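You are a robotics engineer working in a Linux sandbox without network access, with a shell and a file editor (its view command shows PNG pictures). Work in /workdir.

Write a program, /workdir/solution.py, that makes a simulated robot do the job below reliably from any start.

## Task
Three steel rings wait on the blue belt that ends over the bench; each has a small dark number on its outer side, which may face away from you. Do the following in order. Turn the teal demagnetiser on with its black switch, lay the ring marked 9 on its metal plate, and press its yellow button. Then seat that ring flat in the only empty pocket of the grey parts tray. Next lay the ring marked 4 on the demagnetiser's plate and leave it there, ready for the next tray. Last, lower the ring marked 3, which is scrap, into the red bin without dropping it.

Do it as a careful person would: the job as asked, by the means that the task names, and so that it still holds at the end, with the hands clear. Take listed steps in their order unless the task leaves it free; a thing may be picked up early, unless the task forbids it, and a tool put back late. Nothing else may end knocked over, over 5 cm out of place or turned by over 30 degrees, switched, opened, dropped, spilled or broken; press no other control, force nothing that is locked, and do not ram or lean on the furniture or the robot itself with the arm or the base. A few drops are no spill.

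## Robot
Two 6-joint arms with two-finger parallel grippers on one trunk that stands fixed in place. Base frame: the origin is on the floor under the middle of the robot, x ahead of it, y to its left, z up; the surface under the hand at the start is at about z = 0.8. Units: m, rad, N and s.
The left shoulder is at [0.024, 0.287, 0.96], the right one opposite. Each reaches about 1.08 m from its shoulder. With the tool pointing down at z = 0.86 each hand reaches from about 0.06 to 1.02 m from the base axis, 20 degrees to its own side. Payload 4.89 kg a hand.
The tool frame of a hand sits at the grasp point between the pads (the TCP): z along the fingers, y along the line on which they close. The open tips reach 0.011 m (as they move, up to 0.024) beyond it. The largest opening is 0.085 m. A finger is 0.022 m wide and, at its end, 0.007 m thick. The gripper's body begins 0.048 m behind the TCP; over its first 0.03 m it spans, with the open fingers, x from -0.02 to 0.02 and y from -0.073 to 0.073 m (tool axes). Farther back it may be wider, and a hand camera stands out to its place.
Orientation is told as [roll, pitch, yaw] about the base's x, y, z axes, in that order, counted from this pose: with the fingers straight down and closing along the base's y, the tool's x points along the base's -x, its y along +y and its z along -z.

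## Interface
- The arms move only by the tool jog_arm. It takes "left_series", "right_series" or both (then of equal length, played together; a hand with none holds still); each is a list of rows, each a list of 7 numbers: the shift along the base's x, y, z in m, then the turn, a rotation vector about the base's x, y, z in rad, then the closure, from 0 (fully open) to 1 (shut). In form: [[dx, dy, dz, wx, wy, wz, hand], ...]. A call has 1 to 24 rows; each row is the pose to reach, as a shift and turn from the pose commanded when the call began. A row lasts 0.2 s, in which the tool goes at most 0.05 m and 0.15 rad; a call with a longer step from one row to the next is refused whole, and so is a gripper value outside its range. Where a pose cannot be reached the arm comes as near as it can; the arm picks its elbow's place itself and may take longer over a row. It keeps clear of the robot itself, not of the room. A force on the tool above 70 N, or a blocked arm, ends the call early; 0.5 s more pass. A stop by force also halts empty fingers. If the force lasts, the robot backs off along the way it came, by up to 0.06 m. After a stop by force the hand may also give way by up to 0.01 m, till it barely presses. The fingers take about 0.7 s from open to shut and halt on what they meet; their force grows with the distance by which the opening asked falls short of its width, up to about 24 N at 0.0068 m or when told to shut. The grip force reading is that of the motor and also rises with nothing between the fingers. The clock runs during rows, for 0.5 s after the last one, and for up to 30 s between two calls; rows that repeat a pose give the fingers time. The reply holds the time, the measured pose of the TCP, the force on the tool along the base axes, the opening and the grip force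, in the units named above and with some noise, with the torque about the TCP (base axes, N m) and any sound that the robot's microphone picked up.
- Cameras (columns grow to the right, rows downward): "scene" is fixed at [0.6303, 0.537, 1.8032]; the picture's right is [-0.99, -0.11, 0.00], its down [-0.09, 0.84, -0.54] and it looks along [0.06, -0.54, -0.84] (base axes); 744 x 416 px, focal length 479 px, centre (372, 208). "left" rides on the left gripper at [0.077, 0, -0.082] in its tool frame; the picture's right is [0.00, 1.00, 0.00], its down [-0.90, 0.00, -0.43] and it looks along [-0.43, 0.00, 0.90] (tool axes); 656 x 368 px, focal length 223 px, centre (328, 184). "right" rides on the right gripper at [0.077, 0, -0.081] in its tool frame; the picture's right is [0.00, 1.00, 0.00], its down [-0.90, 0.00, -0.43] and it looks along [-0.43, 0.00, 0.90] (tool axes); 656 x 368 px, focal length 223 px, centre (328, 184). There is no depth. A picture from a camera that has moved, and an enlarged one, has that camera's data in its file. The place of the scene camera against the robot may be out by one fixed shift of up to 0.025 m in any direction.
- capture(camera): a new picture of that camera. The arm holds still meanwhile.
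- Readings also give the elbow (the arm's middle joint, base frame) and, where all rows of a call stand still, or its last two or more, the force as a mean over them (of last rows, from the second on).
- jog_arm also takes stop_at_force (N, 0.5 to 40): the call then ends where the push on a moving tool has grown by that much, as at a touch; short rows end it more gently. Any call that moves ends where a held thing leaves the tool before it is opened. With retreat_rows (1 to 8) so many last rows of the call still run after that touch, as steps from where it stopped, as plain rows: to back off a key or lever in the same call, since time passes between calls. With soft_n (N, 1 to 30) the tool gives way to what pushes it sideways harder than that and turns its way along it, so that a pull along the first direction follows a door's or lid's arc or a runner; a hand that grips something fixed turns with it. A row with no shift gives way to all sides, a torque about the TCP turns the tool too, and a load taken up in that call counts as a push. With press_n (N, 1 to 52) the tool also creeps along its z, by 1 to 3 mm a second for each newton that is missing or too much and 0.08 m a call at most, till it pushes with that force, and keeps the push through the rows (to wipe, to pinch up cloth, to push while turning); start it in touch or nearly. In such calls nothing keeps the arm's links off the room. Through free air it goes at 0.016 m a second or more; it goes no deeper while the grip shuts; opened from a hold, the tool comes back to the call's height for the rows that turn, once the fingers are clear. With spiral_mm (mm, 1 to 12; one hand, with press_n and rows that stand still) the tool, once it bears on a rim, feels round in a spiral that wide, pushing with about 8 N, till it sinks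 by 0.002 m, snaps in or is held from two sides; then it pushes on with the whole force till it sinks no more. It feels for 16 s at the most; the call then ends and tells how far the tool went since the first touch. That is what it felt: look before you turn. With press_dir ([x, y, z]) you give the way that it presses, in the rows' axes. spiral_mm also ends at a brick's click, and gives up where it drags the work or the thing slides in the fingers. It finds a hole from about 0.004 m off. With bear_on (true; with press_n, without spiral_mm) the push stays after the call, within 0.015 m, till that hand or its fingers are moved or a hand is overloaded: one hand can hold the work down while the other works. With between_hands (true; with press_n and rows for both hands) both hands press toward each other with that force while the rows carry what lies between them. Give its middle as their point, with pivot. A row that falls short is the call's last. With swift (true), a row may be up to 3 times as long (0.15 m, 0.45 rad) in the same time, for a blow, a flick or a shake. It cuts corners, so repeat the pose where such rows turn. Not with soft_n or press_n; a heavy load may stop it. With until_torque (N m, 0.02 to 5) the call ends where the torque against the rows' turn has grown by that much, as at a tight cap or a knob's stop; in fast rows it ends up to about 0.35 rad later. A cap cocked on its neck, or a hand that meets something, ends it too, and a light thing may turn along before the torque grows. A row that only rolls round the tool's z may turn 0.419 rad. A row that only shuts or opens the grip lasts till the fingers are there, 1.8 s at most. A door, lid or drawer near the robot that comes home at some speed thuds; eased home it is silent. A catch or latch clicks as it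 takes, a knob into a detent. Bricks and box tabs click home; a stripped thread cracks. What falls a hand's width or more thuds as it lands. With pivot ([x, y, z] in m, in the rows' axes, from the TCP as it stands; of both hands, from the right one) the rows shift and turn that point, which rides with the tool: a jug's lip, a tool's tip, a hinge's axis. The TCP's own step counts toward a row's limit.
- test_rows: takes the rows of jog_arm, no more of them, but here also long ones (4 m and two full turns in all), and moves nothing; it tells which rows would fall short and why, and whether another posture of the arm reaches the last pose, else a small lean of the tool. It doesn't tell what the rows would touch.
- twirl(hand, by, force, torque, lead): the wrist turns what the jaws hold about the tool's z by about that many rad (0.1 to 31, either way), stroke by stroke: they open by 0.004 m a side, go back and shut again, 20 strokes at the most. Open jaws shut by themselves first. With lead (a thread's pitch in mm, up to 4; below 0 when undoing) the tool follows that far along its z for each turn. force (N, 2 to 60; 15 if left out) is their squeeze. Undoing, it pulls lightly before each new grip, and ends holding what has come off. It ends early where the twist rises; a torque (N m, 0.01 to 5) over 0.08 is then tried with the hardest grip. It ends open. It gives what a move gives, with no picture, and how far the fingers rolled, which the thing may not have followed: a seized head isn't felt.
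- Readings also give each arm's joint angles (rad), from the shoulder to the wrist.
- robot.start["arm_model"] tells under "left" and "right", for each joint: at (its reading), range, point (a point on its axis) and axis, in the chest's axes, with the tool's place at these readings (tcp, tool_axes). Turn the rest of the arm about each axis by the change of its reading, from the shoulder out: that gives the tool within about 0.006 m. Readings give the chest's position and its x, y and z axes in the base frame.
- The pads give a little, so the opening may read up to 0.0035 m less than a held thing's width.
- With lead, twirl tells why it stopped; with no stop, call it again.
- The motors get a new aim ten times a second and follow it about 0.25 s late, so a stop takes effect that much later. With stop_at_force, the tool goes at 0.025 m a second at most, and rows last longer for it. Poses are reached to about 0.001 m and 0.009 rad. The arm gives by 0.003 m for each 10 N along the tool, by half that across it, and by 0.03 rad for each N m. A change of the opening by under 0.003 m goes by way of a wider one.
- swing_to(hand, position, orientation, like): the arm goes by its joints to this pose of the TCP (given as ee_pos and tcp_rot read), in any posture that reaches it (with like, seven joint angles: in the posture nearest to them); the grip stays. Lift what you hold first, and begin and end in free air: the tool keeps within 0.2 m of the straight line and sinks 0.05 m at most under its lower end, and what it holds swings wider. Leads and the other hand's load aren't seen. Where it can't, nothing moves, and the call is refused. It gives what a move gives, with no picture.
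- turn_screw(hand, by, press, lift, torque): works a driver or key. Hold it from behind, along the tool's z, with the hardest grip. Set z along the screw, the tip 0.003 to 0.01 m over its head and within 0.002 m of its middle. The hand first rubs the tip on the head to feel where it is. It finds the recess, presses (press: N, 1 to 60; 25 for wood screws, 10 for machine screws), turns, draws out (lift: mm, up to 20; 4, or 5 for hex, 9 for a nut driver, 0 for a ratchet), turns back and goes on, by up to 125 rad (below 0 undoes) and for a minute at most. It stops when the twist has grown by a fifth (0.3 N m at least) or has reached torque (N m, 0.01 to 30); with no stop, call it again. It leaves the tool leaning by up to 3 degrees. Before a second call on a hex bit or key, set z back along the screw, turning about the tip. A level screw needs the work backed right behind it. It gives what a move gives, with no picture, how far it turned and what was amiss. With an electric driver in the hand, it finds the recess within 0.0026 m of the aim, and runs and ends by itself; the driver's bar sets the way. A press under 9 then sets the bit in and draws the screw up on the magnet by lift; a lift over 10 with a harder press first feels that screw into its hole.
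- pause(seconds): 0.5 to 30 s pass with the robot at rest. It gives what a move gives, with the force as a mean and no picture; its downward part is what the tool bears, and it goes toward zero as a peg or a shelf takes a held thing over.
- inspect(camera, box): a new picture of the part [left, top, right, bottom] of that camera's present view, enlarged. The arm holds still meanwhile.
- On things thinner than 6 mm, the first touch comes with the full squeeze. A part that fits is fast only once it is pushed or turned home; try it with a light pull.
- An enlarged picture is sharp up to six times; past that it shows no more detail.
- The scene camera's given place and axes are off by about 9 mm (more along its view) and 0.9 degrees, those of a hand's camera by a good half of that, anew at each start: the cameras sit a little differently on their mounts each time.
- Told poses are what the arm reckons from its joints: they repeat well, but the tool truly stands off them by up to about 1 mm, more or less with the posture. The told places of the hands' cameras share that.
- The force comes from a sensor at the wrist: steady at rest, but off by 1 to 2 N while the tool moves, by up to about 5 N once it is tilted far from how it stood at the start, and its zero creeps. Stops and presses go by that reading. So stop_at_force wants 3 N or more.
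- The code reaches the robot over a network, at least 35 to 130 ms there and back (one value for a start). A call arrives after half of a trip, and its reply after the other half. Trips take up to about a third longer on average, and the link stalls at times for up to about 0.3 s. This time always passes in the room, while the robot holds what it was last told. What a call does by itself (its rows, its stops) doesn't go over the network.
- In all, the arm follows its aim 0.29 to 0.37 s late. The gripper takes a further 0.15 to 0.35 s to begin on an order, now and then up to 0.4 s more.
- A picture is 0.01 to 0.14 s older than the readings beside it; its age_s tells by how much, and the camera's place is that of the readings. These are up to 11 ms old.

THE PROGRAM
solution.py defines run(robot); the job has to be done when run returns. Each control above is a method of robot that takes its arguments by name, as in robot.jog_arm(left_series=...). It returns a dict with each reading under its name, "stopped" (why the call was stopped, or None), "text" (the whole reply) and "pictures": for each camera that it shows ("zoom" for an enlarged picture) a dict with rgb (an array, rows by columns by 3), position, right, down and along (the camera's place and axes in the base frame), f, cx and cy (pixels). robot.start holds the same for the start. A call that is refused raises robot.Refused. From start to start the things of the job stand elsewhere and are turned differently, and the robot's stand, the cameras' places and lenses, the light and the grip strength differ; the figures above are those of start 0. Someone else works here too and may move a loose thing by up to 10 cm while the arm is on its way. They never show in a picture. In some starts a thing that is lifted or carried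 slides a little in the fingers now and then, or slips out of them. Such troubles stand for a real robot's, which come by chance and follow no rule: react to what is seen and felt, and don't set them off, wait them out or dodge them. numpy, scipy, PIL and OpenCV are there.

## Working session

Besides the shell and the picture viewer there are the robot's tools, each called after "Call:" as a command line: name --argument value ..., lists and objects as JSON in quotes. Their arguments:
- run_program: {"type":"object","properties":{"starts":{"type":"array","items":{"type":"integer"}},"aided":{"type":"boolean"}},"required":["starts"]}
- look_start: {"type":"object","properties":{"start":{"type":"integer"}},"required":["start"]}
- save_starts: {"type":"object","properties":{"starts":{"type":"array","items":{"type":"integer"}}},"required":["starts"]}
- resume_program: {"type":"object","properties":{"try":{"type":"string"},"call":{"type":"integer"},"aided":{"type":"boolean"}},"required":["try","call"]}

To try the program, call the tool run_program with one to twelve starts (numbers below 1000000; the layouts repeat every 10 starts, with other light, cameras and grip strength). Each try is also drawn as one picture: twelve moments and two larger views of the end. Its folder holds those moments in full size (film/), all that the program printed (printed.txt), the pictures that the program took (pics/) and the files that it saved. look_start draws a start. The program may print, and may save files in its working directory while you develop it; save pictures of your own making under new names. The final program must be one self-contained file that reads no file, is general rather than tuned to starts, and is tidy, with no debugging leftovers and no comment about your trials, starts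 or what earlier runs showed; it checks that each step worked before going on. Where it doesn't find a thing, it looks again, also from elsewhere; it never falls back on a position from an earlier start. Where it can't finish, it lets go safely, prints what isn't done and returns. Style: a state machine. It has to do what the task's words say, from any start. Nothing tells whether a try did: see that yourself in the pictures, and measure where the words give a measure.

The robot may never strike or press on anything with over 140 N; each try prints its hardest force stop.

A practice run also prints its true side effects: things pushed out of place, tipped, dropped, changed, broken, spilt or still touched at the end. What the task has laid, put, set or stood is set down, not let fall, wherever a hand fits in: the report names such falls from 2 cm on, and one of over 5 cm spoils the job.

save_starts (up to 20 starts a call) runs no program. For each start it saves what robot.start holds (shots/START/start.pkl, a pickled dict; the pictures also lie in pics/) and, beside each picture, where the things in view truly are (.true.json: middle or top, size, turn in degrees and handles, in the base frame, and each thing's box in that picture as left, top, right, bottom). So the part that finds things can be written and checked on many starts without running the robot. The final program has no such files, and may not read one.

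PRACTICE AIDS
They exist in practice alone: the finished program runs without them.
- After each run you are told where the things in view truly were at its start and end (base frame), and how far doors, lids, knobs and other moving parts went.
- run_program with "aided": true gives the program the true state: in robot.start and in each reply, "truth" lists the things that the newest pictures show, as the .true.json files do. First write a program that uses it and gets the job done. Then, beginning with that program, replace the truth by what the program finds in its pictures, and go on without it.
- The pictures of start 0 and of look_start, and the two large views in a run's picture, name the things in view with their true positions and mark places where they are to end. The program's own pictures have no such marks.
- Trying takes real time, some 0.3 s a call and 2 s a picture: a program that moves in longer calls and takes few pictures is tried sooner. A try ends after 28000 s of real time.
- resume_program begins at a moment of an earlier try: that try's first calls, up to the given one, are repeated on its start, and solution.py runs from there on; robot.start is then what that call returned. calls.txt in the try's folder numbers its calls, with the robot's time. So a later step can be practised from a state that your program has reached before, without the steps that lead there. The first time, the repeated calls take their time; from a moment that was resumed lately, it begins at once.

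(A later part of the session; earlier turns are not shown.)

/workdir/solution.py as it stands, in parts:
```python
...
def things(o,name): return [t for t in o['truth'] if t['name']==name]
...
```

View /workdir/v/a.png

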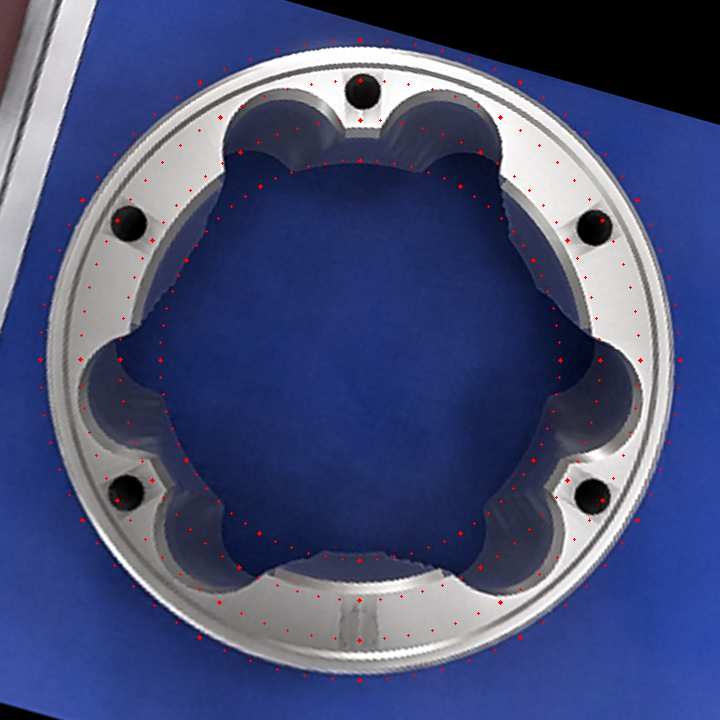

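```bash
mkdir -p /workdir/src; cd /workdir; cat > src/10_head.py <<'EOF'
"""Demagnetise ring 9 and seat it in the tray, lay ring 4 on the plate, scrap ring 3.

A hand pose is [x, y, z, heading, lean]: heading is the way that the hand's camera side
faces, and lean tips the fingers that way about the (always level) closing line.
"""
import itertools
from dataclasses import dataclass, field

import cv2
import numpy as np
from scipy import ndimage, optimize
from scipy.spatial.transform import Rotation

rad = np.radians
UP = np.array([0.0, 0.0, 1.0])

# Nominal heights of the work place; the cameras and the touch refine them.
BENCH_Z = 0.80
BELT_Z = BENCH_Z + 0.080
POCKET_Z = BENCH_Z + 0.005
CASE_Z = BENCH_Z + 0.047
PLATE_Z = BENCH_Z + 0.050
CARRY_Z = BENCH_Z + 0.175

# Shapes of the things.
RING_R, RING_H = 0.040, 0.026
HOLE_R, HOLE_CIRCLE = 0.0022, 0.0341
HOLE_ANGLES = rad([-30.0, 30.0, 90.0, 150.0, 210.0])
HOLES = HOLE_CIRCLE * np.c_[np.cos(HOLE_ANGLES), np.sin(HOLE_ANGLES), np.zeros(5)]
POCKET_PITCH = 0.093
BIN_SIZE = np.array([0.235, 0.150, 0.125])

# The gripper.
MAX_OPENING = 0.085
CAMERA_IN_TOOL = np.array([0.077, 0.0, -0.082])
CAMERA_AXES_IN_TOOL = np.array([[0.0, -0.903, -0.429], [1.0, 0.0, 0.0], [0.0, -0.429, 0.903]])


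class Trouble(Exception):
    """A step did not work out; it may be tried again."""


def turn(vector):
    return Rotation.from_rotvec(vector).as_matrix()


def unit(angle):
    return np.array([np.cos(angle), np.sin(angle), 0.0])


def bearing(vector):
    return float(np.arctan2(vector[1], vector[0]))


def wrap(angle, period=2 * np.pi):
    return (angle + period / 2) % period - period / 2


def gap(a, b):
    """Level distance between two places."""
    return float(np.hypot(a[0] - b[0], a[1] - b[1]))


def make_pose(place, heading, lean=0.0):
    return np.array([place[0], place[1], place[2], heading, lean], float)


def raised(pose, z):
    return np.array([pose[0], pose[1], z, pose[3], pose[4]])


def tool_axes(pose):
    ahead, c, s = unit(pose[3]), np.cos(pose[4]), np.sin(pose[4])
    x, z = c * ahead + s * UP, s * ahead - c * UP
    return np.column_stack([x, np.cross(z, x), z])


EOF
cat > src/20_view.py <<'EOF'
# ---------------------------------------------------------------- pictures

@dataclass
class View:
    """A picture with its pinhole camera; the columns of axes are right, down and along."""
    rgb: np.ndarray
    position: np.ndarray
    axes: np.ndarray
    f: float
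    centre: np.ndarray

    @classmethod
    def of(cls, picture):
        axes = np.column_stack([picture[k] for k in ("right", "down", "along")]).astype(float)
        u, _, vt = np.linalg.svd(axes)
        return cls(np.asarray(picture["rgb"], np.uint8), np.array(picture["position"], float), u @ vt,
                   float(picture["f"]), np.array([picture["cx"], picture["cy"]], float) - 0.5)

    def remounted(self, mount):
        """The same picture with the camera shifted and turned on its mount."""
        return View(self.rgb, self.position + self.axes @ mount[:3], self.axes @ turn(mount[3:]),
                    self.f, self.centre)

    @property
    def size(self):
        return np.array(self.rgb.shape[1::-1])

    def local(self, points):
        return (np.asarray(points, float) - self.position) @ self.axes

    def project(self, points):
        local = self.local(points)
        return self.centre + self.f * local[..., :2] / np.maximum(local[..., 2:], 1e-3)

    def on_level(self, pixels, z):
        pixels = np.asarray(pixels, float)
        rays = np.concatenate([(pixels - self.centre) / self.f, np.ones_like(pixels[..., :1])], -1)
        rays = rays @ self.axes.T
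        return self.position + rays * (z - self.position[2]) / np.minimum(rays[..., 2:], -1e-3)

    def shows(self, points, margin=0):
        pixels = self.project(points)
        return np.all((pixels >= margin) & (pixels <= self.size - 1 - margin), axis=-1)

    def grey(self):
        return self.rgb.astype(np.float32).mean(axis=2)

    def sample(self, image, points):
        """Values of an image of this view at a 2D array of points; zero outside the frame."""
        pixels = np.clip(self.project(points), -10, 5000).astype(np.float32)
        return cv2.remap(image, pixels[..., 0], pixels[..., 1], cv2.INTER_LINEAR)


class Plan:
    """A level grid on which pictures are redrawn as seen from straight above."""

    def __init__(self, low, high, z, step):
        self.low, self.z, self.step = np.array(low[:2], float), z, step
        x, y = np.meshgrid(np.arange(low[0], high[0], step), np.arange(low[1], high[1], step))
        self.points = np.stack([x, y, np.full_like(x, z)], -1)

    @classmethod
    def around(cls, place, half, step):
        return cls(place[:2] - half, place[:2] + half, place[2], step)

    def place(self, cell):
        """The place of a (column, row) cell."""
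        return np.append(self.low + np.asarray(cell, float) * self.step, self.z)


def disc(radius):
    size = 2 * int(round(radius)) + 1
    return cv2.getStructuringElement(cv2.MORPH_ELLIPSE, (size, size))


def hue_mask(rgb, low, high, saturation, value=30):
    """Pixels with a hue from low to high degrees, going up and round through zero."""
    hsv = cv2.cvtColor(cv2.GaussianBlur(rgb, (0, 0), 0.7), cv2.COLOR_RGB2HSV).astype(np.float32)
    within = (2 * hsv[..., 0] - low) % 360 <= (high - low) % 360
    return (within & (hsv[..., 1] >= 255 * saturation) & (hsv[..., 2] >= value)).astype(np.uint8)


def blobs(mask):
    """The connected parts of a mask as arrays of (column, row) cells, the largest first."""
    labels, _ = ndimage.label(mask)
    parts = []
    for number, window in enumerate(ndimage.find_objects(labels), 1):
        cells = np.argwhere(labels[window] == number)[:, ::-1] + (window[1].start, window[0].start)
        parts.append(cells.astype(np.float32))
    return sorted(parts, key=len, reverse=True)


EOF
cat > src/30_ring.py <<'EOF'
# ---------------------------------------------------------------- rings

@dataclass
class Sighting:
    """A ring's pose: the middle of its top face and its axes, z being that face's normal."""
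    top: np.ndarray
    axes: np.ndarray

    @property
    def middle(self):
        return self.top - self.axes[:, 2] * RING_H / 2

    @property
    def yaw(self):
        return bearing(self.axes[:, 0])

    @property
    def tilt(self):
        return float(np.arccos(np.clip(self.axes[2, 2], -1, 1)))

    def points(self, local):
        return self.top + local @ self.axes.T

    def wall(self, angles, depth, radius=RING_R):
        """Points at these angles round the ring, so far under its top face."""
        angles, depth = np.broadcast_arrays(angles, depth)
        return self.points(np.stack([radius * np.cos(angles), radius * np.sin(angles), -depth], -1))


def dark_spots(view, plan):
    """Places on the plan that look like the black holes in a ring's top face."""
    grey = view.grey()
    scale = view.f * plan.step / max(view.local(plan.points.mean(axis=(0, 1)))[2], 0.05)
    if scale > 1.5:
        grey = cv2.GaussianBlur(grey, (0, 0), 0.4 * scale)
    flat = cv2.GaussianBlur(view.sample(grey, plan.points), (0, 0), 0.0006 / plan.step)
    reach = 1.5 * HOLE_R / plan.step
    round_about = np.sort([np.roll(flat, (round(reach * np.sin(a)), round(reach * np.cos(a))), (0, 1))
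                           for a in np.arange(8) * np.pi / 4], axis=0)
    contrast = (round_about[1] - flat) / (round_about[1] + 12)
    contrast = cv2.GaussianBlur(np.maximum(contrast, 0), (0, 0), 0.0007 / plan.step)
    peaks = np.argwhere((contrast > 0.16) & (contrast == cv2.dilate(contrast, disc(0.004 / plan.step))))
    peaks = peaks[np.argsort(-contrast[tuple(peaks.T)])[:400]]
    return plan.points[tuple(peaks.T)]


def hole_patterns(spots):
    """Rough ring poses on which four or five of the spots fall, the best first."""
    spots_2d = spots[:, 0] + 1j * spots[:, 1]
    model = HOLES[:, 0] + 1j * HOLES[:, 1]
    spacing = np.abs(spots_2d[:, None] - spots_2d) / HOLE_CIRCLE
    first, second = np.nonzero((spacing > 0.8) & (spacing < 1.25))
    found = []
    for k in range(4):
        twist = (spots_2d[second] - spots_2d[first]) / (model[k + 1] - model[k])
        expected = spots_2d[first, None] + twist[:, None] * (model - model[k])
        misses = np.abs(expected[..., None] - spots_2d)
        for nearest, miss in zip(misses.argmin(axis=2), misses.min(axis=2)):
            hit = miss < 0.0045
            if hit.sum() >= 4:
                found.append((np.minimum(miss, 0.008).sum(), np.nonzero(hit)[0], spots[nearest[hit]]))
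    return [(which, places) for _, which, places in sorted(found, key=lambda item: item[0])]


def fit_holes(view, which, pixels, guess, stiffness):
    """The pose that puts these holes on these pixels; stiffness holds its tilt near the guess."""
    def pose(v):
        return Sighting(guess.top + v[:3], guess.axes @ turn(v[3:]))

    metres = view.local(guess.top)[2] / view.f

    def misses(v):
        miss = (view.project(pose(v).points(HOLES[which])) - pixels).ravel() * metres
        return np.append(miss, stiffness * v[3:5]) * 1000

    fit = optimize.least_squares(misses, np.zeros(6), method="lm")
    return pose(fit.x), float(np.abs(fit.fun[:-2]).max()) / 1000


def centre_holes(view, grey, ring):
    """Which holes show plainly near where this pose has them, and their exact pixels."""
    span = np.linspace(-0.004, 0.004, 33)
    patch = np.stack([*np.meshgrid(span, span), np.zeros((33, 33))], -1)
    radius = np.linalg.norm(patch, axis=-1)
    which, pixels = [], []
    for k, hole in enumerate(HOLES):
        points = ring.points(hole + patch)
        if not view.shows(points[::32, ::32]).all():
            continue
        values = view.sample(grey, points)
        core = np.percentile(values[radius < 0.002], 20)
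        rim = np.percentile(values[(radius > 0.0028) & (radius < 0.0038)], 35)
        if rim - core < 0.25 * (rim + 12):
            continue
        weight = np.clip((rim - values) / (rim - core) * 2.5 - 1.0, 0, 1) * (radius < 0.0034)
        if 0.4 < weight.sum() * (span[1] - span[0]) ** 2 / (np.pi * HOLE_R ** 2) < 1.5:
            which.append(k)
            pixels.append(view.project(np.tensordot(weight, points, 2) / weight.sum()))
    return which, np.array(pixels)


def outline_share(view, grey, ring):
    """The share of the top face's outer edge that shows as an edge in the picture."""
    angles = np.linspace(0, 2 * np.pi, 72, endpoint=False)[:, None]
    points = ring.wall(angles, 0.0005, RING_R + np.linspace(-0.002, 0.002, 9))
    values = view.sample(grey, points)[view.shows(points).all(axis=1)]
    if len(values) < 36:
        return 0.0
    return float(np.mean(np.ptp(values, axis=1) > 0.12 * (values.max(axis=1) + 30)))


def settle_ring(view, grey, ring):
    """Sharpen a rough pose on the holes; None if no ring is there."""
    pixel = view.local(ring.top)[2] / view.f
    stiffness = 0.002 if pixel < 0.0005 else 0.02
    for _ in range(3):
        which, pixels = centre_holes(view, grey, ring)
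        if len(which) < 4:
            return None
        ring, miss = fit_holes(view, which, pixels, ring, stiffness)
    if miss > 0.0003 + 0.4 * pixel or outline_share(view, grey, ring) < 0.7:
        return None
    # Of the six places on the hole circle, one has no hole; with four holes that must be made sure.
    blank = view.sample(grey, ring.wall(rad([[-90.0, -98.0, -82.0]]), 0.0, HOLE_CIRCLE))[0]
    return None if blank[0] < 0.5 * blank[1:].min() else ring


def find_rings(view, plan):
    """All rings in the picture whose top face is near the plan's level."""
    spots = dark_spots(view, plan)
    if len(spots) < 4:
        return []
    grey, rings = view.grey(), []
    for which, places in hole_patterns(spots)[:80]:
        model = HOLES[which, 0] + 1j * HOLES[which, 1]
        twist, middle = np.polyfit(model, places[:, 0] + 1j * places[:, 1], 1)
        rough = Sighting(np.array([middle.real, middle.imag, plan.z]), turn(UP * np.angle(twist)))
        if any(gap(view.on_level(view.project(ring.top), plan.z), rough.top) < 0.03 for ring in rings):
            continue
        rough, miss = fit_holes(view, which, view.project(places), rough, 0.004)
        ring = settle_ring(view, grey, rough) if miss < 0.002 else None
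        if ring is not None:
            rings.append(ring)
    return rings


def fit_mount(tracks):
    """A hand camera's error on its mount, from level rings that it saw from several poses.

    Each track lists (view, sighting) of one ring, both by the camera's told place.
    Gives the error and the typical misfit that remains.
    """
    def misses(mount):
        out = []
        for track in tracks:
            tops = []
            for view, ring in track:
                true = view.remounted(mount)
                tops.append(true.position + true.axes @ view.local(ring.top))
                out.append((true.axes @ view.axes.T @ ring.axes[:, 2])[:2] / rad(1.0))
            out.append((tops - np.mean(tops, axis=0)).ravel() / 0.0004)
        return np.concatenate(out + [mount[:3] / 0.005, mount[3:] / rad(0.5)])

    fit = optimize.least_squares(misses, np.zeros(6), x_scale=0.005, loss="soft_l1")
    return fit.x, float(np.sqrt(np.mean(fit.fun ** 2)))


EOF
cat > src/50_arm.py <<'EOF'
# ---------------------------------------------------------------- arms

class Chain:
    """An arm's kinematics, to tell beforehand which poses it reaches."""

    def __init__(self, model, chest):
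        self.used = [i for i, (low, high) in enumerate(model["range"]) if high > low]
        self.rest = np.array(model["at"])[self.used]
        self.points = np.array(model["point"])[self.used] + chest
        self.axes = np.array(model["axis"])[self.used]
        self.tcp = np.array(model["tcp"]) + chest
        self.tool = np.array(model["tool_axes"]).T
        self.low, self.high = np.array(model["range"])[self.used].T + [[0.05], [-0.05]]
        self.low[2] = 0.2
        self.base = self.points[0]
        self.sense = self.axes[0, 2]

    def forward(self, joints):
        """The tool's place and axes, and each joint's point and axis."""
        spins = Rotation.from_rotvec(self.axes * (joints - self.rest)[:, None]).as_matrix()
        axes, shift, points, lines = np.eye(3), np.zeros(3), [], []
        for point, line, spin in zip(self.points, self.axes, spins):
            points.append(axes @ point + shift)
            lines.append(axes @ line)
            axes = axes @ spin
            shift = points[-1] - axes @ point
        return axes @ self.tcp + shift, axes @ self.tool, np.array(points), np.array(lines)

    def solve(self, pose, joints):
        """The joint angles near these for a pose, or None."""
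        wanted = tool_axes(pose)
        for _ in range(25):
            tcp, axes, points, lines = self.forward(joints)
            error = np.append(pose[:3] - tcp, 0.3 * Rotation.from_matrix(wanted @ axes.T).as_rotvec())
            if np.linalg.norm(error) < 5e-4:
                return joints if np.all((joints > self.low) & (joints < self.high)) else None
            jacobian = np.vstack([np.cross(lines, tcp - points).T, 0.3 * lines.T])
            step = np.linalg.solve(jacobian.T @ jacobian + 1e-5 * np.eye(6), jacobian.T @ error)
            joints = joints + step * min(1.0, 0.5 / np.abs(step).max())
            joints[2] = max(joints[2], 0.1)
        return None

    def azimuth(self, place):
        """The bearing of the arm's plane when the hand is at this place."""
        offset = (self.tcp - self.base) @ self.axes[1]
        return bearing(place[:2] - self.base[:2]) - np.arcsin(np.clip(offset / gap(place, self.base), -1, 1))

    def unwound(self, pose):
        """The pose with its heading counted the way that the wrist can turn to it."""
        azimuth = self.azimuth(pose)
        return make_pose(pose, azimuth + (pose[3] - azimuth) % (2 * np.pi), pose[4])

    def reaches(self, pose):
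        pose = self.unwound(pose)
        azimuth = self.azimuth(pose)
        roll = self.sense * (azimuth + np.pi - pose[3])
        return self.solve(pose, np.array([self.sense * azimuth, 0.3, 1.5, 1.7, 1.57, roll])) is not None

    def follows(self, poses, joints):
        """Whether the arm can go in straight lines through these poses."""
        for a, b in zip(poses, poses[1:]):
            for share in np.linspace(0, 1, 2 + int(stride(a, b) / 0.08))[1:]:
                joints = self.solve(a + share * (b - a), joints)
                if joints is None:
                    return False
        return True


def stride(a, b):
    """The length of a move, a turn counting as the shift that takes equally long."""
    return max(np.linalg.norm(b[:3] - a[:3]), np.hypot(*(b[3:] - a[3:])) / 3)


class Hand:
    """One arm with its gripper and its camera."""

    def __init__(self, robot, side):
        self.robot, self.side = robot, side
        self.reading = robot.start
        self.chain = Chain(robot.start["arm_model"][side], np.array(robot.start["chest position"]))
        self.closure = 0.0
        self.mount = np.zeros(6)
        self.calibrated = False
        self.frame = View.of(robot.start["pictures"][side])

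    def read(self, name):
        return np.array(self.reading[f"{self.side}_{name}"], float)

    @property
    def joints(self):
        return self.read("joint angles")[self.chain.used]

    @property
    def axes(self):
        return Rotation.from_euler("xyz", self.read("tcp_rot")).as_matrix() @ np.diag([-1.0, 1.0, -1.0])

    @property
    def pose(self):
        axes, joints = self.axes, self.joints
        heading = bearing(axes[:, 1]) + np.pi / 2
        by_joints = self.chain.sense * (joints[0] - joints[5]) + np.pi
        lean = np.arctan2(axes[:, 2] @ unit(heading), -axes[2, 2])
        return make_pose(self.read("ee_pos"), by_joints + wrap(heading - by_joints), lean)

    def jog(self, poses, **options):
        """Play these poses as rows; gives why the call was stopped, or None."""
        place, axes = self.read("ee_pos"), self.axes
        rows = [[*(pose[:3] - place), *Rotation.from_matrix(tool_axes(pose) @ axes.T).as_rotvec(), self.closure]
                for pose in poses]
        self.reading = self.robot.jog_arm(**{f"{self.side}_series": np.array(rows).tolist()}, **options)
        return self.reading["stopped"]

    def line(self, goal, step=0.04, **options):
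        """Go straight to a pose, setting off and arriving gently; gives why it stopped, or None."""
        start = self.pose
        goal = self.chain.unwound(goal)
        pieces = int(np.ceil(max(stride(start, goal) / (18 * step), abs(goal[3] - start[3]) / 2.6, 1e-6)))
        for piece in range(1, pieces + 1):
            a, b = self.pose, start + (goal - start) * piece / pieces
            count = max(1, int(np.ceil(stride(a, b) / step)))
            pace = np.ones(count) if options or count < 2 else np.r_[0.33, 0.67, np.ones(count - 1), 0.67, 0.33]
            stopped = self.jog([a + share * (b - a) for share in np.cumsum(pace) / pace.sum()], **options)
            if stopped:
                return stopped
        return None

    def move(self, goal, step=0.04):
        """A straight move through free air, which has to arrive."""
        stopped = self.line(goal, step)
        if stopped or np.linalg.norm(self.pose[:3] - goal[:3]) > 0.006:
            raise Trouble(f"the {self.side} hand did not get to its pose ({stopped})")

    def route(self, goal):
        """Poses that lead to the goal at a clear height, drawing the arm in to turn if need be."""
        start, goal = self.pose, self.chain.unwound(goal)
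        first, last = (raised(pose, max(pose[2], CARRY_Z)) for pose in (start, goal))

        def drawn_in(pose, radius):
            out = gap(pose, self.chain.base)
            place = pose[:3] - unit(bearing(pose[:3] - self.chain.base)) * (out - np.clip(out, 0.5, radius))
            return make_pose(place, pose[3] + self.chain.azimuth(place) - self.chain.azimuth(pose), pose[4])

        detours = [[]]
        for radius in (0.85, 0.68):
            a, b = drawn_in(first, radius), drawn_in(last, radius)
            detours += [[b], [a], [a, b]]
        for detour in detours:
            poses = [start, first, *detour, last, goal]
            if self.chain.follows(poses, self.joints):
                return [b for a, b in zip(poses, poses[1:]) if stride(a, b) > 5e-4]
        return None

    def travel(self, goal, step=0.04):
        poses = self.route(goal)
        if poses is None:
            raise Trouble(f"the {self.side} hand finds no way to {np.round(goal, 2)}")
        for pose in poses:
            self.move(pose, step)

    def set_opening(self, opening):
        self.closure = float(np.clip(1 - opening / MAX_OPENING, 0, 1))
        self.reading = self.robot.jog_arm(**{f"{self.side}_series": [[0.0] * 6 + [self.closure]] * 2})

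    def look(self):
        picture = self.robot.capture(camera=self.side)["pictures"][self.side]
        return View.of(picture).remounted(self.mount)

    def camera_at(self, pose):
        """The view that the camera would have at this pose, without a picture of its own."""
        axes = tool_axes(pose)
        return View(self.frame.rgb, pose[:3] + axes @ CAMERA_IN_TOOL, axes @ CAMERA_AXES_IN_TOOL,
                    self.frame.f, self.frame.centre).remounted(self.mount)

    def zoom(self, place, half):
        """An enlarged picture of a level square of this half width round a place, or None."""
        view = self.camera_at(self.pose)
        box = enlarging_box(view, place, half)
        if box is None:
            return None
        return View.of(self.robot.inspect(camera=self.side, box=box)["pictures"]["zoom"]).remounted(self.mount)


def enlarging_box(view, place, half):
    """The part of a picture that holds a ring-high disc with this top and radius, or None."""
    rim = place + half * np.array([unit(a) for a in np.arange(12) * np.pi / 6])
    pixels = view.project(np.vstack([rim, rim - UP * RING_H]))
    low = np.clip(np.floor(pixels.min(axis=0)), 0, view.size)
    high = np.clip(np.ceil(pixels.max(axis=0)), 0, view.size)
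    if not view.shows(place) or np.min(high - low) < 12:
        return None
    return [int(v) for v in (*low, *high)]


EOF
cat > probe.py <<'EOF'
def belt_truth(o): return sorted({(*t['centre'],t['yaw']) for t in o['truth'] if t['name']=='steel ring' and t['centre'][2]>0.87})
def run(robot):
    import pickle
    R,L=Hand(robot,'right'),Hand(robot,'left')
    tr=robot.start['truth']; rings=np.array(belt_truth(robot.start))
    T={t['name']:t for t in tr}
    log=[]
    def keep(tag,v,tgt=None):
        if v is not None: log.append((tag,v.__dict__,tgt))
    L.travel(make_pose([0.45,0.5,1.15],np.pi))
    yb=rings[:,1].mean()
    R.travel(make_pose([0.78,yb-0.02,1.08],rad(90))); keep('belt',R.look())
    for k,r in enumerate(rings):
        top=r[:3]+[0,0,0.013]
        for a in ([180,270,90,20] if k<2 else [180,250,110]):
            for d in (0.09,0.06,0.12,0.03,0.15,0.2):
                pose=make_pose(top+unit(rad(a))*d+UP*0.075,rad(a),0)
                if pose[1]>yb-0.14 and R.chain.reaches(pose) and R.route(pose): break
            else: continue
            R.travel(pose)
            for j,r2 in enumerate(rings):
                t2=r2[:3]+[0,0,0.013]
                if j==k or (j==2 and k==1 and a!=180): keep(f'ring{j}',R.zoom(t2,0.055),r2)
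    top=rings[0,:3]+[0,0,0.013]
    for h,z,lean in [(20,0.07,0),(110,0.07,0),(200,0.07,0),(200,0.15,0),(20,0.15,0),(20,0.07,30)]:
        R.travel(make_pose(top+UP*z,rad(h),rad(lean))); keep('cal',R.zoom(top,0.055),rings[0])
    keep('pre',R.look())
    B=np.array([t for t in tr if t['name']=='reject bin'][0].get('top',[t for t in tr if t['name']=='reject bin'][0].get('centre')))
    R.travel(make_pose([B[0]+0.12,B[1],1.1],rad(180))); keep('bin',R.look())
    R.travel(make_pose([0.55,-0.35,1.15],np.pi))
    P=np.array(T['third tray pocket']['top']); S=np.array(T['demagnetiser switch']['pivot'])
    L.travel(make_pose([P[0]+0.12,P[1]+0.09,1.08],np.pi)); keep('bench',L.look())
    keep('tray',L.zoom(P+[0.046,0.093,0.026],0.16),P)
    L.travel(make_pose(S+[0.06,-0.04,0.15],np.pi)); keep('demag',L.look(),S)
    L.travel(make_pose(S+[0.077,0,0.13],np.pi)); keep('switch',L.zoom(S+UP*0.013,0.04),S)
    L.travel(make_pose(P+[0.05,0.02,0.17],np.pi)); keep('pocket',L.look(),P)
    pickle.dump(log,open('log.pkl','wb'))
EOF
cat src/*.py probe.py > solution.py; python3 - <<'EOF'
import sys,pickle,time
sys.path.insert(0,'/workdir')
from solution import *
class Rb: pass
rb=Rb(); rb.start=pickle.load(open('/workdir/shots/0/start.pkl','rb'))
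for s in ('left','right'):
    h=Hand(rb,s); print(h.pose, h.axes.round(2).tolist(), tool_axes(h.pose).round(2).tolist(), h.chain.azimuth(h.pose),h.joints)
    c=h.camera_at(h.pose); print(c.position-h.frame.position,(c.axes-h.frame.axes).round(3).max())
    print([h.chain.reaches(make_pose([0.7,0,0.9],rad(a))) for a in range(0,360,30)])
for lean in range(30,65,5):
    print(lean,[ (a) for a in range(-30,50,5) if h.chain.reaches(make_pose([1.107,-0.283,0.903],rad(a),rad(lean))) and h.chain.reaches(make_pose([1.107,-0.283,0.975],rad(a),rad(lean)))])
t=time.time(); print(h.route(make_pose([1.107,-0.283,0.95],rad(15),rad(50))),time.time()-t)
for n,c,z in [('r1_0',[0.581,-0.218],0.906),('r0_0',[0.581,-0.218],0.906),('r0_1',[0.745,-0.216],0.906),('r1',[0.66,-0.216],0.906),('l1',[0.6,0.25],0.831),('l1_tr',[0.6,0.25],0.831),('sc0',[0.581,-0.218],0.906)]:
    v=View.of(pickle.load(open(f'/workdir/runs/002_start0/{n}.pkl','rb'))); t=time.time()
    r=find_rings(v,Plan.around(np.array([*c,z]),0.16,0.0007)); print(n,round(time.time()-t,2),[(x.top.round(4).tolist(),round(np.degrees(x.yaw),1),round(np.degrees(x.tilt),1)) for x in r])
EOF
```

```text
[0.4392     0.1779     1.2236     3.14159265 0.        ] [[-1.0, 0.0, 0.0], [0.0, 1.0, 0.0], [0.0, 0.0, -1.0]] [[-1.0, 0.0, -0.0], [0.0, 1.0, 0.0], [0.0, 0.0, -1.0]] -0.2656656320075555 [ 0.265 -0.126  1.48   1.354  1.571  0.265]
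[-0.0003 -0.0002 -0.0005] 0.002
[True, True, True, True, True, True, True, True, True, True, True, False]
[ 5.33800000e-01 -1.71800000e-01  1.14820000e+00  3.14159265e+00
 -2.00000000e-03] [[-1.0, 0.0, 0.0], [0.0, 1.0, 0.0], [-0.0, 0.0, -1.0]] [[-1.0, 0.0, 0.0], [0.0, 1.0, -0.0], [-0.0, 0.0, -1.0]] 0.22927318915580464 [0.229 0.059 1.496 1.557 1.571 0.23 ]
[-0.00076385 -0.0005      0.00044584] 0.002
[True, False, True, True, True, True, True, True, True, True, True, True]
30 []
35 []
40 []
45 [10, 15]
50 [-10, 15, 20, 25, 30]
55 [-15, 15, 20, 25, 30, 35]
60 [-20, -15, 15, 20, 25, 30, 35, 40]
[array([ 1.107     , -0.283     ,  0.975     ,  0.26179939,  0.87266463]), array([ 1.107     , -0.283     ,  0.95      ,  0.26179939,  0.87266463])] 0.0072672367095947266Traceback (most recent call last):
  File "<stdin>", line 15, in <module>
  File "/workdir/solution.py", line 310, in find_rings
    ring = settle_ring(view, grey, rough) if miss < 0.002 else None
           ~~~~~~~~~~~^^^^^^^^^^^^^^^^^^^
  File "/workdir/solution.py", line 290, in settle_ring
    if miss > 0.0003 + 0.4 * pixel or outline_share(view, grey, ring) < 0.7:
                                      ~~~~~~~~~~~~~^^^^^^^^^^^^^^^^^^
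  File "/workdir/solution.py", line 274, in outline_share
    points = ring.wall(angles, 0.0005, RING_R + np.linspace(-0.002, 0.002, 9))
  File "/workdir/solution.py", line 196, in wall
    return self.points(np.stack([radius * np.cos(angles), radius * np.sin(angles), -depth], -1))
                       ~~~~~~~~^^^^^^^^^^^^^^^^^^^^^^^^^^^^^^^^^^^^^^^^^^^^^^^^^^^^^^^^^^^^^^^^
    raise ValueError('all input arrays must have the same shape')
ValueError: all input arrays must have the same shape
```

```bash
cd /workdir; sed -i 's/angles, depth = np.broadcast_arrays(angles, depth)/angles, depth, radius = np.broadcast_arrays(angles, depth, radius)/' src/30_ring.py; cat src/*.py probe.py > solution.py; python3 - <<'EOF'
import sys,pickle,time
sys.path.insert(0,'/workdir')
from solution import *
for n,c,z in [('r1_0',[0.581,-0.218],0.906),('r0_0',[0.581,-0.218],0.906),('r0_1',[0.745,-0.216],0.906),('r1',[0.66,-0.216],0.906),('l1',[0.6,0.25],0.831),('l1_tr',[0.6,0.25],0.831),('sc0',[0.581,-0.218],0.906)]:
    v=View.of(pickle.load(open(f'/workdir/runs/002_start0/{n}.pkl','rb'))); t=time.time()
    r=find_rings(v,Plan.around(np.array([*c,z]),0.16,0.0007)); print(n,round(time.time()-t,2),[(x.top.round(4).tolist(),round(np.degrees(x.yaw)),round(np.degrees(x.tilt))) for x in r])
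EOF
```

```text
r1_0 0.07 [([0.5861, -0.213, 0.9037], 106, 0)]
r0_0 0.05 [([0.5858, -0.2134, 0.9054], 106, 0)]
r0_1 0.05 [([0.7494, -0.2119, 0.9059], 111, 0)]
r1 0.36 [([0.5864, -0.2127, 0.9031], 106, 1), ([0.7499, -0.2111, 0.9042], 111, 0)]
l1 0.09 [([0.6407, 0.1562, 0.8366], -90, 0), ([0.5479, 0.2486, 0.8375], -90, 0), ([0.5478, 0.3415, 0.8377], -90, 0), ([0.6406, 0.2488, 0.8371], -22, 0)]
l1_tr 0.09 [([0.5481, 0.2486, 0.8376], -90, 0), ([0.641, 0.2489, 0.8369], -22, 0), ([0.641, 0.1561, 0.8366], -90, 0)]
sc0 0.08 [([0.5888, -0.2041, 0.8731], 107, 0)]
```

Call:
run_program --starts '[1,2,4]' --aided true

```text
start 1: the program ran to its end; ended at 119 s after 60 calls; force stops 0; side effects: none; picture: runs/006_start1/film.png
truly, at the start (base frame, m): demagnetiser switch middle [0.822, 0.23, 0.862], turned to 0.0 degrees (shut 0.0, open 60.0); steel ring middle [0.872, -0.29, 0.893], turned -146.0 degrees; demagnetiser plate top [0.82, 0.1, 0.85], turned -90.0 degrees; demagnetiser pulse button middle [0.768, 0.218, 0.856], slid to -0.0 (shut 0.0, open 0.004); third tray pocket top [0.559, 0.057, 0.805], turned -90.0 degrees; steel ring middle [0.752, -0.339, 0.893], turned 88.0 degrees; steel ring middle [0.649, -0.325, 0.893], turned -169.0 degrees; reject bin top [0.333, -0.416, 0.804], turned -158.0 degrees; steel ring middle [0.559, 0.15, 0.818], turned -90.0 degrees; steel ring middle [0.559, 0.243, 0.818], turned -90.0 degrees; steel ring middle [0.652, 0.15, 0.818], turned -22.0 degrees; parts tray middle [0.605, 0.15, 0.809], turned -90.0 degrees; steel ring middle [0.652, 0.243, 0.818], turned -39.0 degrees; steel ring middle [0.652, 0.057, 0.818], turned -90.0 degrees; bench scale tare button middle [0.524, 0.365, 0.819], slid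 to -0.0 (shut 0.0, open 0.002); reject bin middle [0.333, -0.416, 0.862], turned -158.0 degrees
truly, at the end (base frame, m): demagnetiser switch middle [0.822, 0.23, 0.862], turned to 0.0 degrees (shut 0.0, open 60.0); steel ring middle [0.872, -0.29, 0.893], turned -146.0 degrees; demagnetiser plate top [0.82, 0.1, 0.85], turned -90.0 degrees; demagnetiser pulse button middle [0.768, 0.218, 0.856], slid to -0.0 (shut 0.0, open 0.004); third tray pocket top [0.559, 0.057, 0.805], turned -90.0 degrees; steel ring middle [0.752, -0.339, 0.893], turned 88.0 degrees; steel ring middle [0.649, -0.325, 0.893], turned -169.0 degrees; steel ring middle [0.652, 0.057, 0.818], turned -90.0 degrees; steel ring middle [0.652, 0.15, 0.818], turned -22.0 degrees; steel ring middle [0.559, 0.15, 0.818], turned -90.0 degrees; parts tray middle [0.605, 0.15, 0.809], turned -90.0 degrees; steel ring middle [0.652, 0.243, 0.818], turned -39.0 degrees; steel ring middle [0.559, 0.243, 0.818], turned -90.0 degrees; bench scale tare button middle [0.524, 0.365, 0.819], slid to -0.0 (shut 0.0, open 0.002); bench scale middle [0.61, 0.42, 0.809], turned -90.0 degrees; reject bin middle [0.333, -0.416, 0.862], turned -158.0 degrees
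truly, parts that move: demagnetiser switch turns from 0 (shut) to 60 (open) degrees: 0 at the start, 0 to 0 on the way, 0 at the end; demagnetiser pulse button slides from 0 (shut) to 4 (open) mm: -0 at the start, -0 to -0 on the way, -0 at the end; bench scale tare button slides from 0 (shut) to 2 (open) mm: -0 at the start, -0 to -0 on the way, -0 at the end; ramp roller turns from 0 (shut) to 360 (open) degrees: 0 at the start, 0 to 0 on the way, 0 at the end; ramp roller turns from 0 (shut) to 360 (open) degrees: 0 at the start, 0 to 0 on the way, 0 at the end; ramp roller turns from 0 (shut) to 360 (open) degrees: 0 at the start, 0 to 0 on the way, 0 at the end; ramp roller turns from 0 (shut) to 360 (open) degrees: 0 at the start, 0 to 0 on the way, 0 at the end; ramp roller turns from 0 (shut) to 360 (open) degrees: 0 at the start, 0 to 0 on the way, 0 at the end

start 2: the program ran to its end; ended at 110 s after 53 calls; force stops 0; side effects: none; picture: runs/006_start2/film.png
truly, at the start (base frame, m): demagnetiser switch middle [0.772, 0.28, 0.862], turned to 0.0 degrees (shut 0.0, open 60.0); steel ring middle [1.107, -0.283, 0.893], turned 177.0 degrees; demagnetiser plate top [0.77, 0.15, 0.85], turned -90.0 degrees; demagnetiser pulse button middle [0.718, 0.268, 0.856], slid to -0.0 (shut 0.0, open 0.004); third tray pocket top [0.509, 0.107, 0.805], turned -90.0 degrees; steel ring middle [0.679, -0.269, 0.893], turned -86.0 degrees; steel ring middle [0.504, -0.257, 0.893], turned -167.0 degrees; reject bin top [0.314, -0.358, 0.804], turned 170.0 degrees; steel ring middle [0.509, 0.2, 0.818], turned -90.0 degrees; steel ring middle [0.509, 0.293, 0.818], turned -90.0 degrees; steel ring middle [0.602, 0.2, 0.818], turned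 -22.0 degrees; steel ring middle [0.602, 0.293, 0.818], turned -39.0 degrees; parts tray middle [0.555, 0.2, 0.809], turned -90.0 degrees; steel ring middle [0.602, 0.107, 0.818], turned -90.0 degrees; bench scale tare button middle [0.474, 0.415, 0.819], slid to -0.0 (shut 0.0, open 0.002); bench scale middle [0.56, 0.47, 0.809], turned -90.0 degrees
truly, at the end (base frame, m): demagnetiser switch middle [0.772, 0.28, 0.862], turned to 0.0 degrees (shut 0.0, open 60.0); steel ring middle [1.107, -0.283, 0.893], turned 177.0 degrees; demagnetiser plate top [0.77, 0.15, 0.85], turned -90.0 degrees; demagnetiser pulse button middle [0.718, 0.268, 0.856], slid to -0.0 (shut 0.0, open 0.004); third tray pocket top [0.509, 0.107, 0.805], turned -90.0 degrees; steel ring middle [0.679, -0.269, 0.893], turned -86.0 degrees; steel ring middle [0.504, -0.257, 0.893], turned -167.0 degrees; steel ring middle [0.602, 0.107, 0.818], turned -90.0 degrees; steel ring middle [0.602, 0.2, 0.818], turned -22.0 degrees; steel ring middle [0.509, 0.2, 0.818], turned -90.0 degrees; parts tray middle [0.555, 0.2, 0.809], turned -90.0 degrees; steel ring middle [0.602, 0.293, 0.818], turned -39.0 degrees; steel ring middle [0.509, 0.293, 0.818], turned -90.0 degrees; bench scale tare button middle [0.474, 0.415, 0.819], slid to -0.0 (shut 0.0, open 0.002); bench scale middle [0.56, 0.47, 0.809], turned -90.0 degrees; reject bin middle [0.314, -0.358, 0.862], turned 170.0 degrees
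truly, parts that move: demagnetiser switch turns from 0 (shut) to 60 (open) degrees: 0 at the start, 0 to 0 on the way, 0 at the end; demagnetiser pulse button slides from 0 (shut) to 4 (open) mm: -0 at the start, -0 to -0 on the way, -0 at the end; bench scale tare button slides from 0 (shut) to 2 (open) mm: -0 at the start, -0 to -0 on the way, -0 at the end; ramp roller turns from 0 (shut) to 360 (open) degrees: 0 at the start, 0 to 0 on the way, 0 at the end; ramp roller turns from 0 (shut) to 360 (open) degrees: 0 at the start, 0 to 0 on the way, 0 at the end; ramp roller turns from 0 (shut) to 360 (open) degrees: 0 at the start, 0 to 0 on the way, 0 at the end; ramp roller turns from 0 (shut) to 360 (open) degrees: 0 at the start, 0 to 0 on the way, 0 at the end; ramp roller turns from 0 (shut) to 360 (open) degrees: 0 at the start, 0 to 0 on the way, 0 at the end

start 4: the program ran to its end; ended at 107 s after 55 calls; force stops 0; side effects: none; picture: runs/006_start4/film.png
truly, at the start (base frame, m): demagnetiser switch middle [0.822, 0.23, 0.862], turned to 0.0 degrees (shut 0.0, open 60.0); steel ring middle [1.05, -0.312, 0.893], turned 53.0 degrees; demagnetiser plate top [0.82, 0.1, 0.85], turned -90.0 degrees; demagnetiser pulse button middle [0.768, 0.218, 0.856], slid to -0.0 (shut 0.0, open 0.004); third tray pocket top [0.559, 0.057, 0.805], turned -90.0 degrees; steel ring middle [0.78, -0.314, 0.893], turned -98.0 degrees; steel ring middle [0.561, -0.291, 0.893], turned -56.0 degrees; steel ring middle [0.559, 0.15, 0.818], turned -90.0 degrees; reject bin middle [0.336, -0.42, 0.862], turned -134.0 degrees; steel ring middle [0.559, 0.243, 0.818], turned -90.0 degrees; parts tray middle [0.605, 0.15, 0.809], turned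 -90.0 degrees; steel ring middle [0.652, 0.15, 0.818], turned -22.0 degrees; steel ring middle [0.652, 0.057, 0.818], turned -90.0 degrees; steel ring middle [0.652, 0.243, 0.818], turned -39.0 degrees
truly, at the end (base frame, m): demagnetiser switch middle [0.822, 0.23, 0.862], turned to 0.0 degrees (shut 0.0, open 60.0); steel ring middle [1.05, -0.312, 0.893], turned 53.0 degrees; demagnetiser plate top [0.82, 0.1, 0.85], turned -90.0 degrees; demagnetiser pulse button middle [0.768, 0.218, 0.856], slid to -0.0 (shut 0.0, open 0.004); third tray pocket top [0.559, 0.057, 0.805], turned -90.0 degrees; steel ring middle [0.78, -0.314, 0.893], turned -98.0 degrees; steel ring middle [0.561, -0.291, 0.893], turned -56.0 degrees; steel ring middle [0.652, 0.057, 0.818], turned -90.0 degrees; steel ring middle [0.652, 0.15, 0.818], turned -22.0 degrees; steel ring middle [0.559, 0.15, 0.818], turned -90.0 degrees; parts tray middle [0.605, 0.15, 0.809], turned -90.0 degrees; steel ring middle [0.652, 0.243, 0.818], turned -39.0 degrees; steel ring middle [0.559, 0.243, 0.818], turned -90.0 degrees; bench scale tare button middle [0.524, 0.365, 0.819], slid to -0.0 (shut 0.0, open 0.002); bench scale middle [0.61, 0.42, 0.809], turned -90.0 degrees; reject bin middle [0.336, -0.42, 0.862], turned -134.0 degrees
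truly, parts that move: demagnetiser switch turns from 0 (shut) to 60 (open) degrees: 0 at the start, 0 to 0 on the way, 0 at the end; demagnetiser pulse button slides from 0 (shut) to 4 (open) mm: -0 at the start, -0 to -0 on the way, -0 at the end; bench scale tare button slides from 0 (shut) to 2 (open) mm: -0 at the start, -0 to -0 on the way, -0 at the end; ramp roller turns from 0 (shut) to 360 (open) degrees: 0 at the start, 0 to 0 on the way, 0 at the end; ramp roller turns from 0 (shut) to 360 (open) degrees: 0 at the start, 0 to 0 on the way, 0 at the end; ramp roller turns from 0 (shut) to 360 (open) degrees: 0 at the start, 0 to 0 on the way, 0 at the end; ramp roller turns from 0 (shut) to 360 (open) degrees: 0 at the start, 0 to 0 on the way, 0 at the end; ramp roller turns from 0 (shut) to 360 (open) degrees: 0 at the start, 0 to 0 on the way, 0 at the end
```

```bash
cd /workdir; cat > an1.py <<'EOF'
import sys,pickle,time
from solution import *
import solution
strips=[]
for s in (1,2,4):
    log=[(t,View(**d),g) for t,d,g in pickle.load(open(f'runs/006_start{s}/log.pkl','rb'))]
    obs=[]
    for t,v,g in log:
        if t.startswith('ring') or t=='cal':
            r=find_rings(v,Plan.around(g[:3]+[0,0,0.013],0.06,0.0007))
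            obs.append((t,v,g,r[0] if r else None))
        if t=='belt':
            r=find_rings(v,Plan([0.42,-0.42],[1.22,-0.15],0.906,0.0007)); print('belt',[x.top.round(3).tolist() for x in r])
        if t in('bench','tray','pocket'):
            r=find_rings(v,Plan([0.42,-0.05],[0.8,0.45],0.831,0.0007)); print(t,len(r))
    m,res=fit_mount([[(v,r) for t,v,g,r in obs if t=='cal' and r]])
    print(s,'mount',(m[:3]*1000).round(1),np.degrees(m[3:]).round(2),res)
    for t,v,g,r in obs:
        if r is None: print(t,'NONE'); cv2.imwrite(f'v/miss_{s}_{t}.png',v.rgb[:,:,::-1]); continue
        w=v.remounted(m); top=w.position+w.axes@v.local(r.top)
        print(t,((top-g[:3]-[0,0,0.013])*1000).round(1),round(np.degrees(r.tilt),1),end=' | ')
    print()
    for j in range(3):
        A=rad(np.arange(0,360,0.36))[None,:]; D=np.arange(0,0.026,0.00025)[:,None]
        best=np.zeros(A.shape[1]); img=np.zeros((len(D),A.shape[1],3),np.uint8)
        for t,v,g,r in obs:
            if r is None or t!=f'ring{j}': continue
            P=r.wall(A,D); n=(r.wall(A,0.013,1.0)-r.wall(A,0.013,0.0))[0]; d=v.position-P[52]; q=(n*d).sum(1)/np.linalg.norm(d,axis=1)
            im=v.sample(v.rgb,P); u=q>np.maximum(best,0.2); img[:,u]=im[:,u]; best[u]=q[u]
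        strips.append(img); strips.append(np.full((4,img.shape[1],3),255,np.uint8))
cv2.imwrite('v/a.png',np.vstack(strips)[:,:,::-1])
EOF
python3 an1.py
```

```text
belt [[0.753, -0.334, 0.908], [0.873, -0.285, 0.909], [0.65, -0.32, 0.907]]
bench 4
tray 3
pocket 5
1 mount [2.2 1.9 4.6] [-0.15 -0.43 -0.15] 0.2886226939105187
ring0 [ 0.6  0.1 -1.2] 0.6 | ring0 [ 1.  -0.1 -1.1] 0.7 | ring0 [ 0.9  0.6 -1. ] 0.7 | ring0 [ 1.   0.2 -1.3] 0.7 | ring1 [ 0.9 -0.  -1.2] 0.6 | ring1 [ 0.9 -0.1 -1.1] 0.7 | ring2 NONE
ring1 [ 0.8  0.2 -1.3] 0.7 | ring2 NONE
ring1 [ 1.1  0.1 -1.2] 0.7 | ring2 [ 0.7 -0.1 -1.2] 0.2 | ring2 [ 0.8  0.  -1.2] 0.6 | ring2 [ 1.1 -0.2 -1.2] 0.6 | ring2 [ 0.7  0.4 -1.2] 0.7 | cal [ 1.   0.2 -1.1] 0.7 | cal [ 1.1  0.2 -0.9] 0.5 | cal [ 1.1  0.1 -1.1] 0.5 | cal [ 1.1  0.3 -1. ] 0.6 | cal [ 1.2  0.2 -1. ] 0.6 | cal [ 1.1  0.1 -1.2] 0.4 | 
belt [[0.674, -0.27, 0.913], [1.1, -0.283, 0.911], [0.499, -0.259, 0.914], [1.038, -0.441, 0.843]]
bench 5
tray 5
pocket 5
2 mount [ 3.5 -2.8  5.2] [0.16 0.18 0.18] 0.33529088121684464
ring0 [-1.6  0.3 -0.2] 0.4 | ring0 [-0.7 -0.1 -0.4] 0.2 | ring0 [-0.6  0.4  0.2] 0.3 | ring0 [-0.3  0.2  0. ] 0.2 | ring1 [-1.2 -0.1 -0.2] 0.3 | ring1 [-1.  -0.5 -0.6] 0.2 | ring1 [-0.7  0.3  0.2] 0.3 | ring1 [-0.4 -0.3 -0.1] 0.2 | ring2 [-1.3 -0.  -0.8] 0.4 | cal [-0.7  0.2 -0.1] 0.5 | cal [-1.   0.  -0.1] 0.5 | cal [-0.7  0.3 -0.1] 0.5 | cal [-0.9 -0.1 -0.2] 0.3 | cal [-0.9 -0.1 -0.1] 0.5 | cal [-0.8 -0.1 -0.2] 0.3 | 
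belt [[1.049, -0.319, 0.908], [0.781, -0.321, 0.904], [0.562, -0.297, 0.902]]
bench 5
tray 4
pocket 5
4 mount [ 1.3 -4.  -4. ] [ 0.21 -0.54 -0.17] 0.3619837079386651
ring0 [-1.2 -0.8 -0.3] 0.6 | ring0 [-0.4 -0.6 -0.9] 0.6 | ring0 [-1.1 -0.1 -0.5] 0.7 | ring0 [-0.8  0.1 -0.7] 0.7 | ring1 [-0.8 -0.7 -0.2] 0.6 | ring1 [-0.5 -0.6 -0.6] 0.5 | ring2 [-1.3 -1.7 -0.6] 0.5 | ring1 [-1.1 -0.1 -0.5] 0.7 | ring2 [-1.8 -1.3  0.1] 0.7 | ring1 [-0.6  0.1 -0.8] 0.7 | ring2 [-1.3 -0.9 -0.1] 0.6 | cal [-0.8 -0.3 -0.6] 0.8 | cal [-0.8 -0.3 -0.5] 0.8 | cal [-0.8 -0.4 -0.3] 0.6 | cal [-0.6 -0.3 -0.2] 0.7 | cal [-0.6 -0.5 -0.3] 0.7 | cal [-0.6 -0.4 -0.7] 0.6 | 
```

View /workdir/v/a.png

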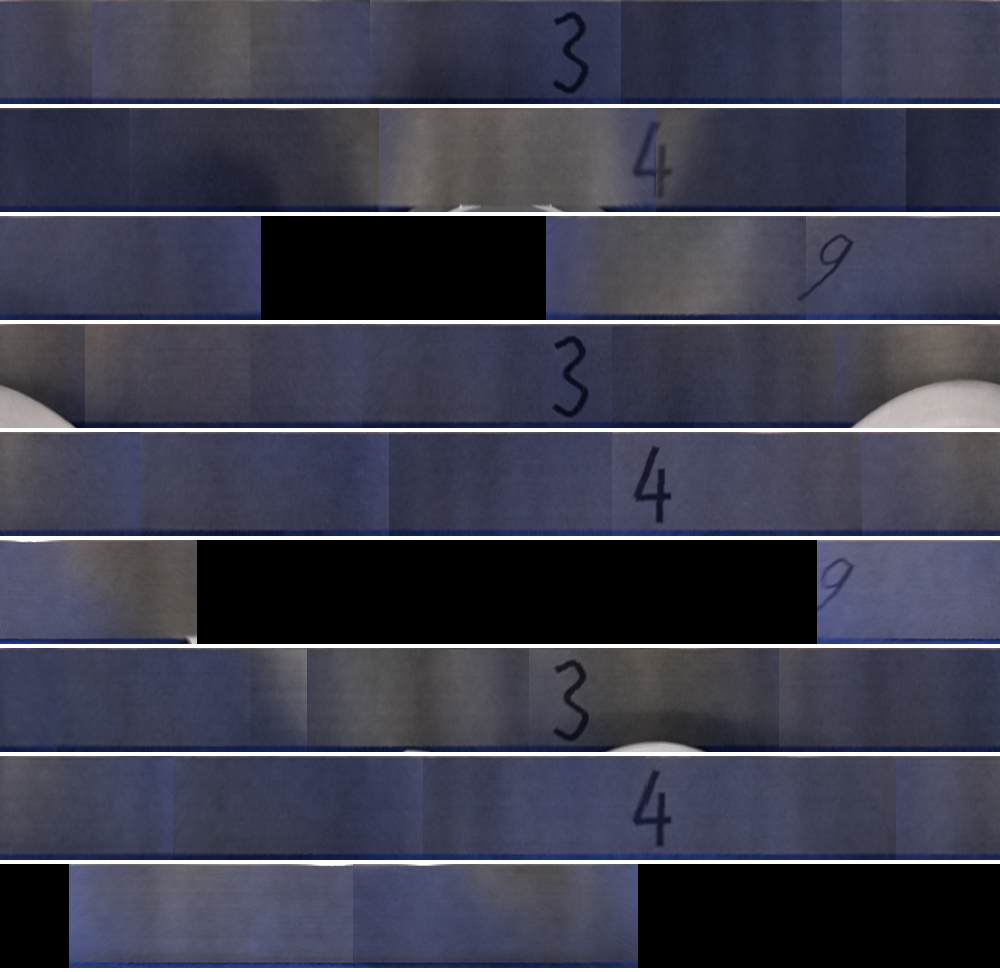

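```bash
cd /workdir; python3 - <<'EOF'
import pickle,cv2,numpy as np
rows=[]
for tags in (['belt','bin'],['bench','demag'],['switch','pocket']):
    row=[]
    for s in (1,2):
        log={t:d for t,d,g in pickle.load(open(f'runs/006_start{s}/log.pkl','rb'))}
        row+=[log[t]['rgb'] for t in tags]
    rows.append(np.hstack(row))
cv2.imwrite('v/a.png',cv2.resize(np.vstack(rows)[:,:,::-1],None,fx=0.6,fy=0.6,interpolation=cv2.INTER_AREA))
EOF
```

```text
(no output)
```

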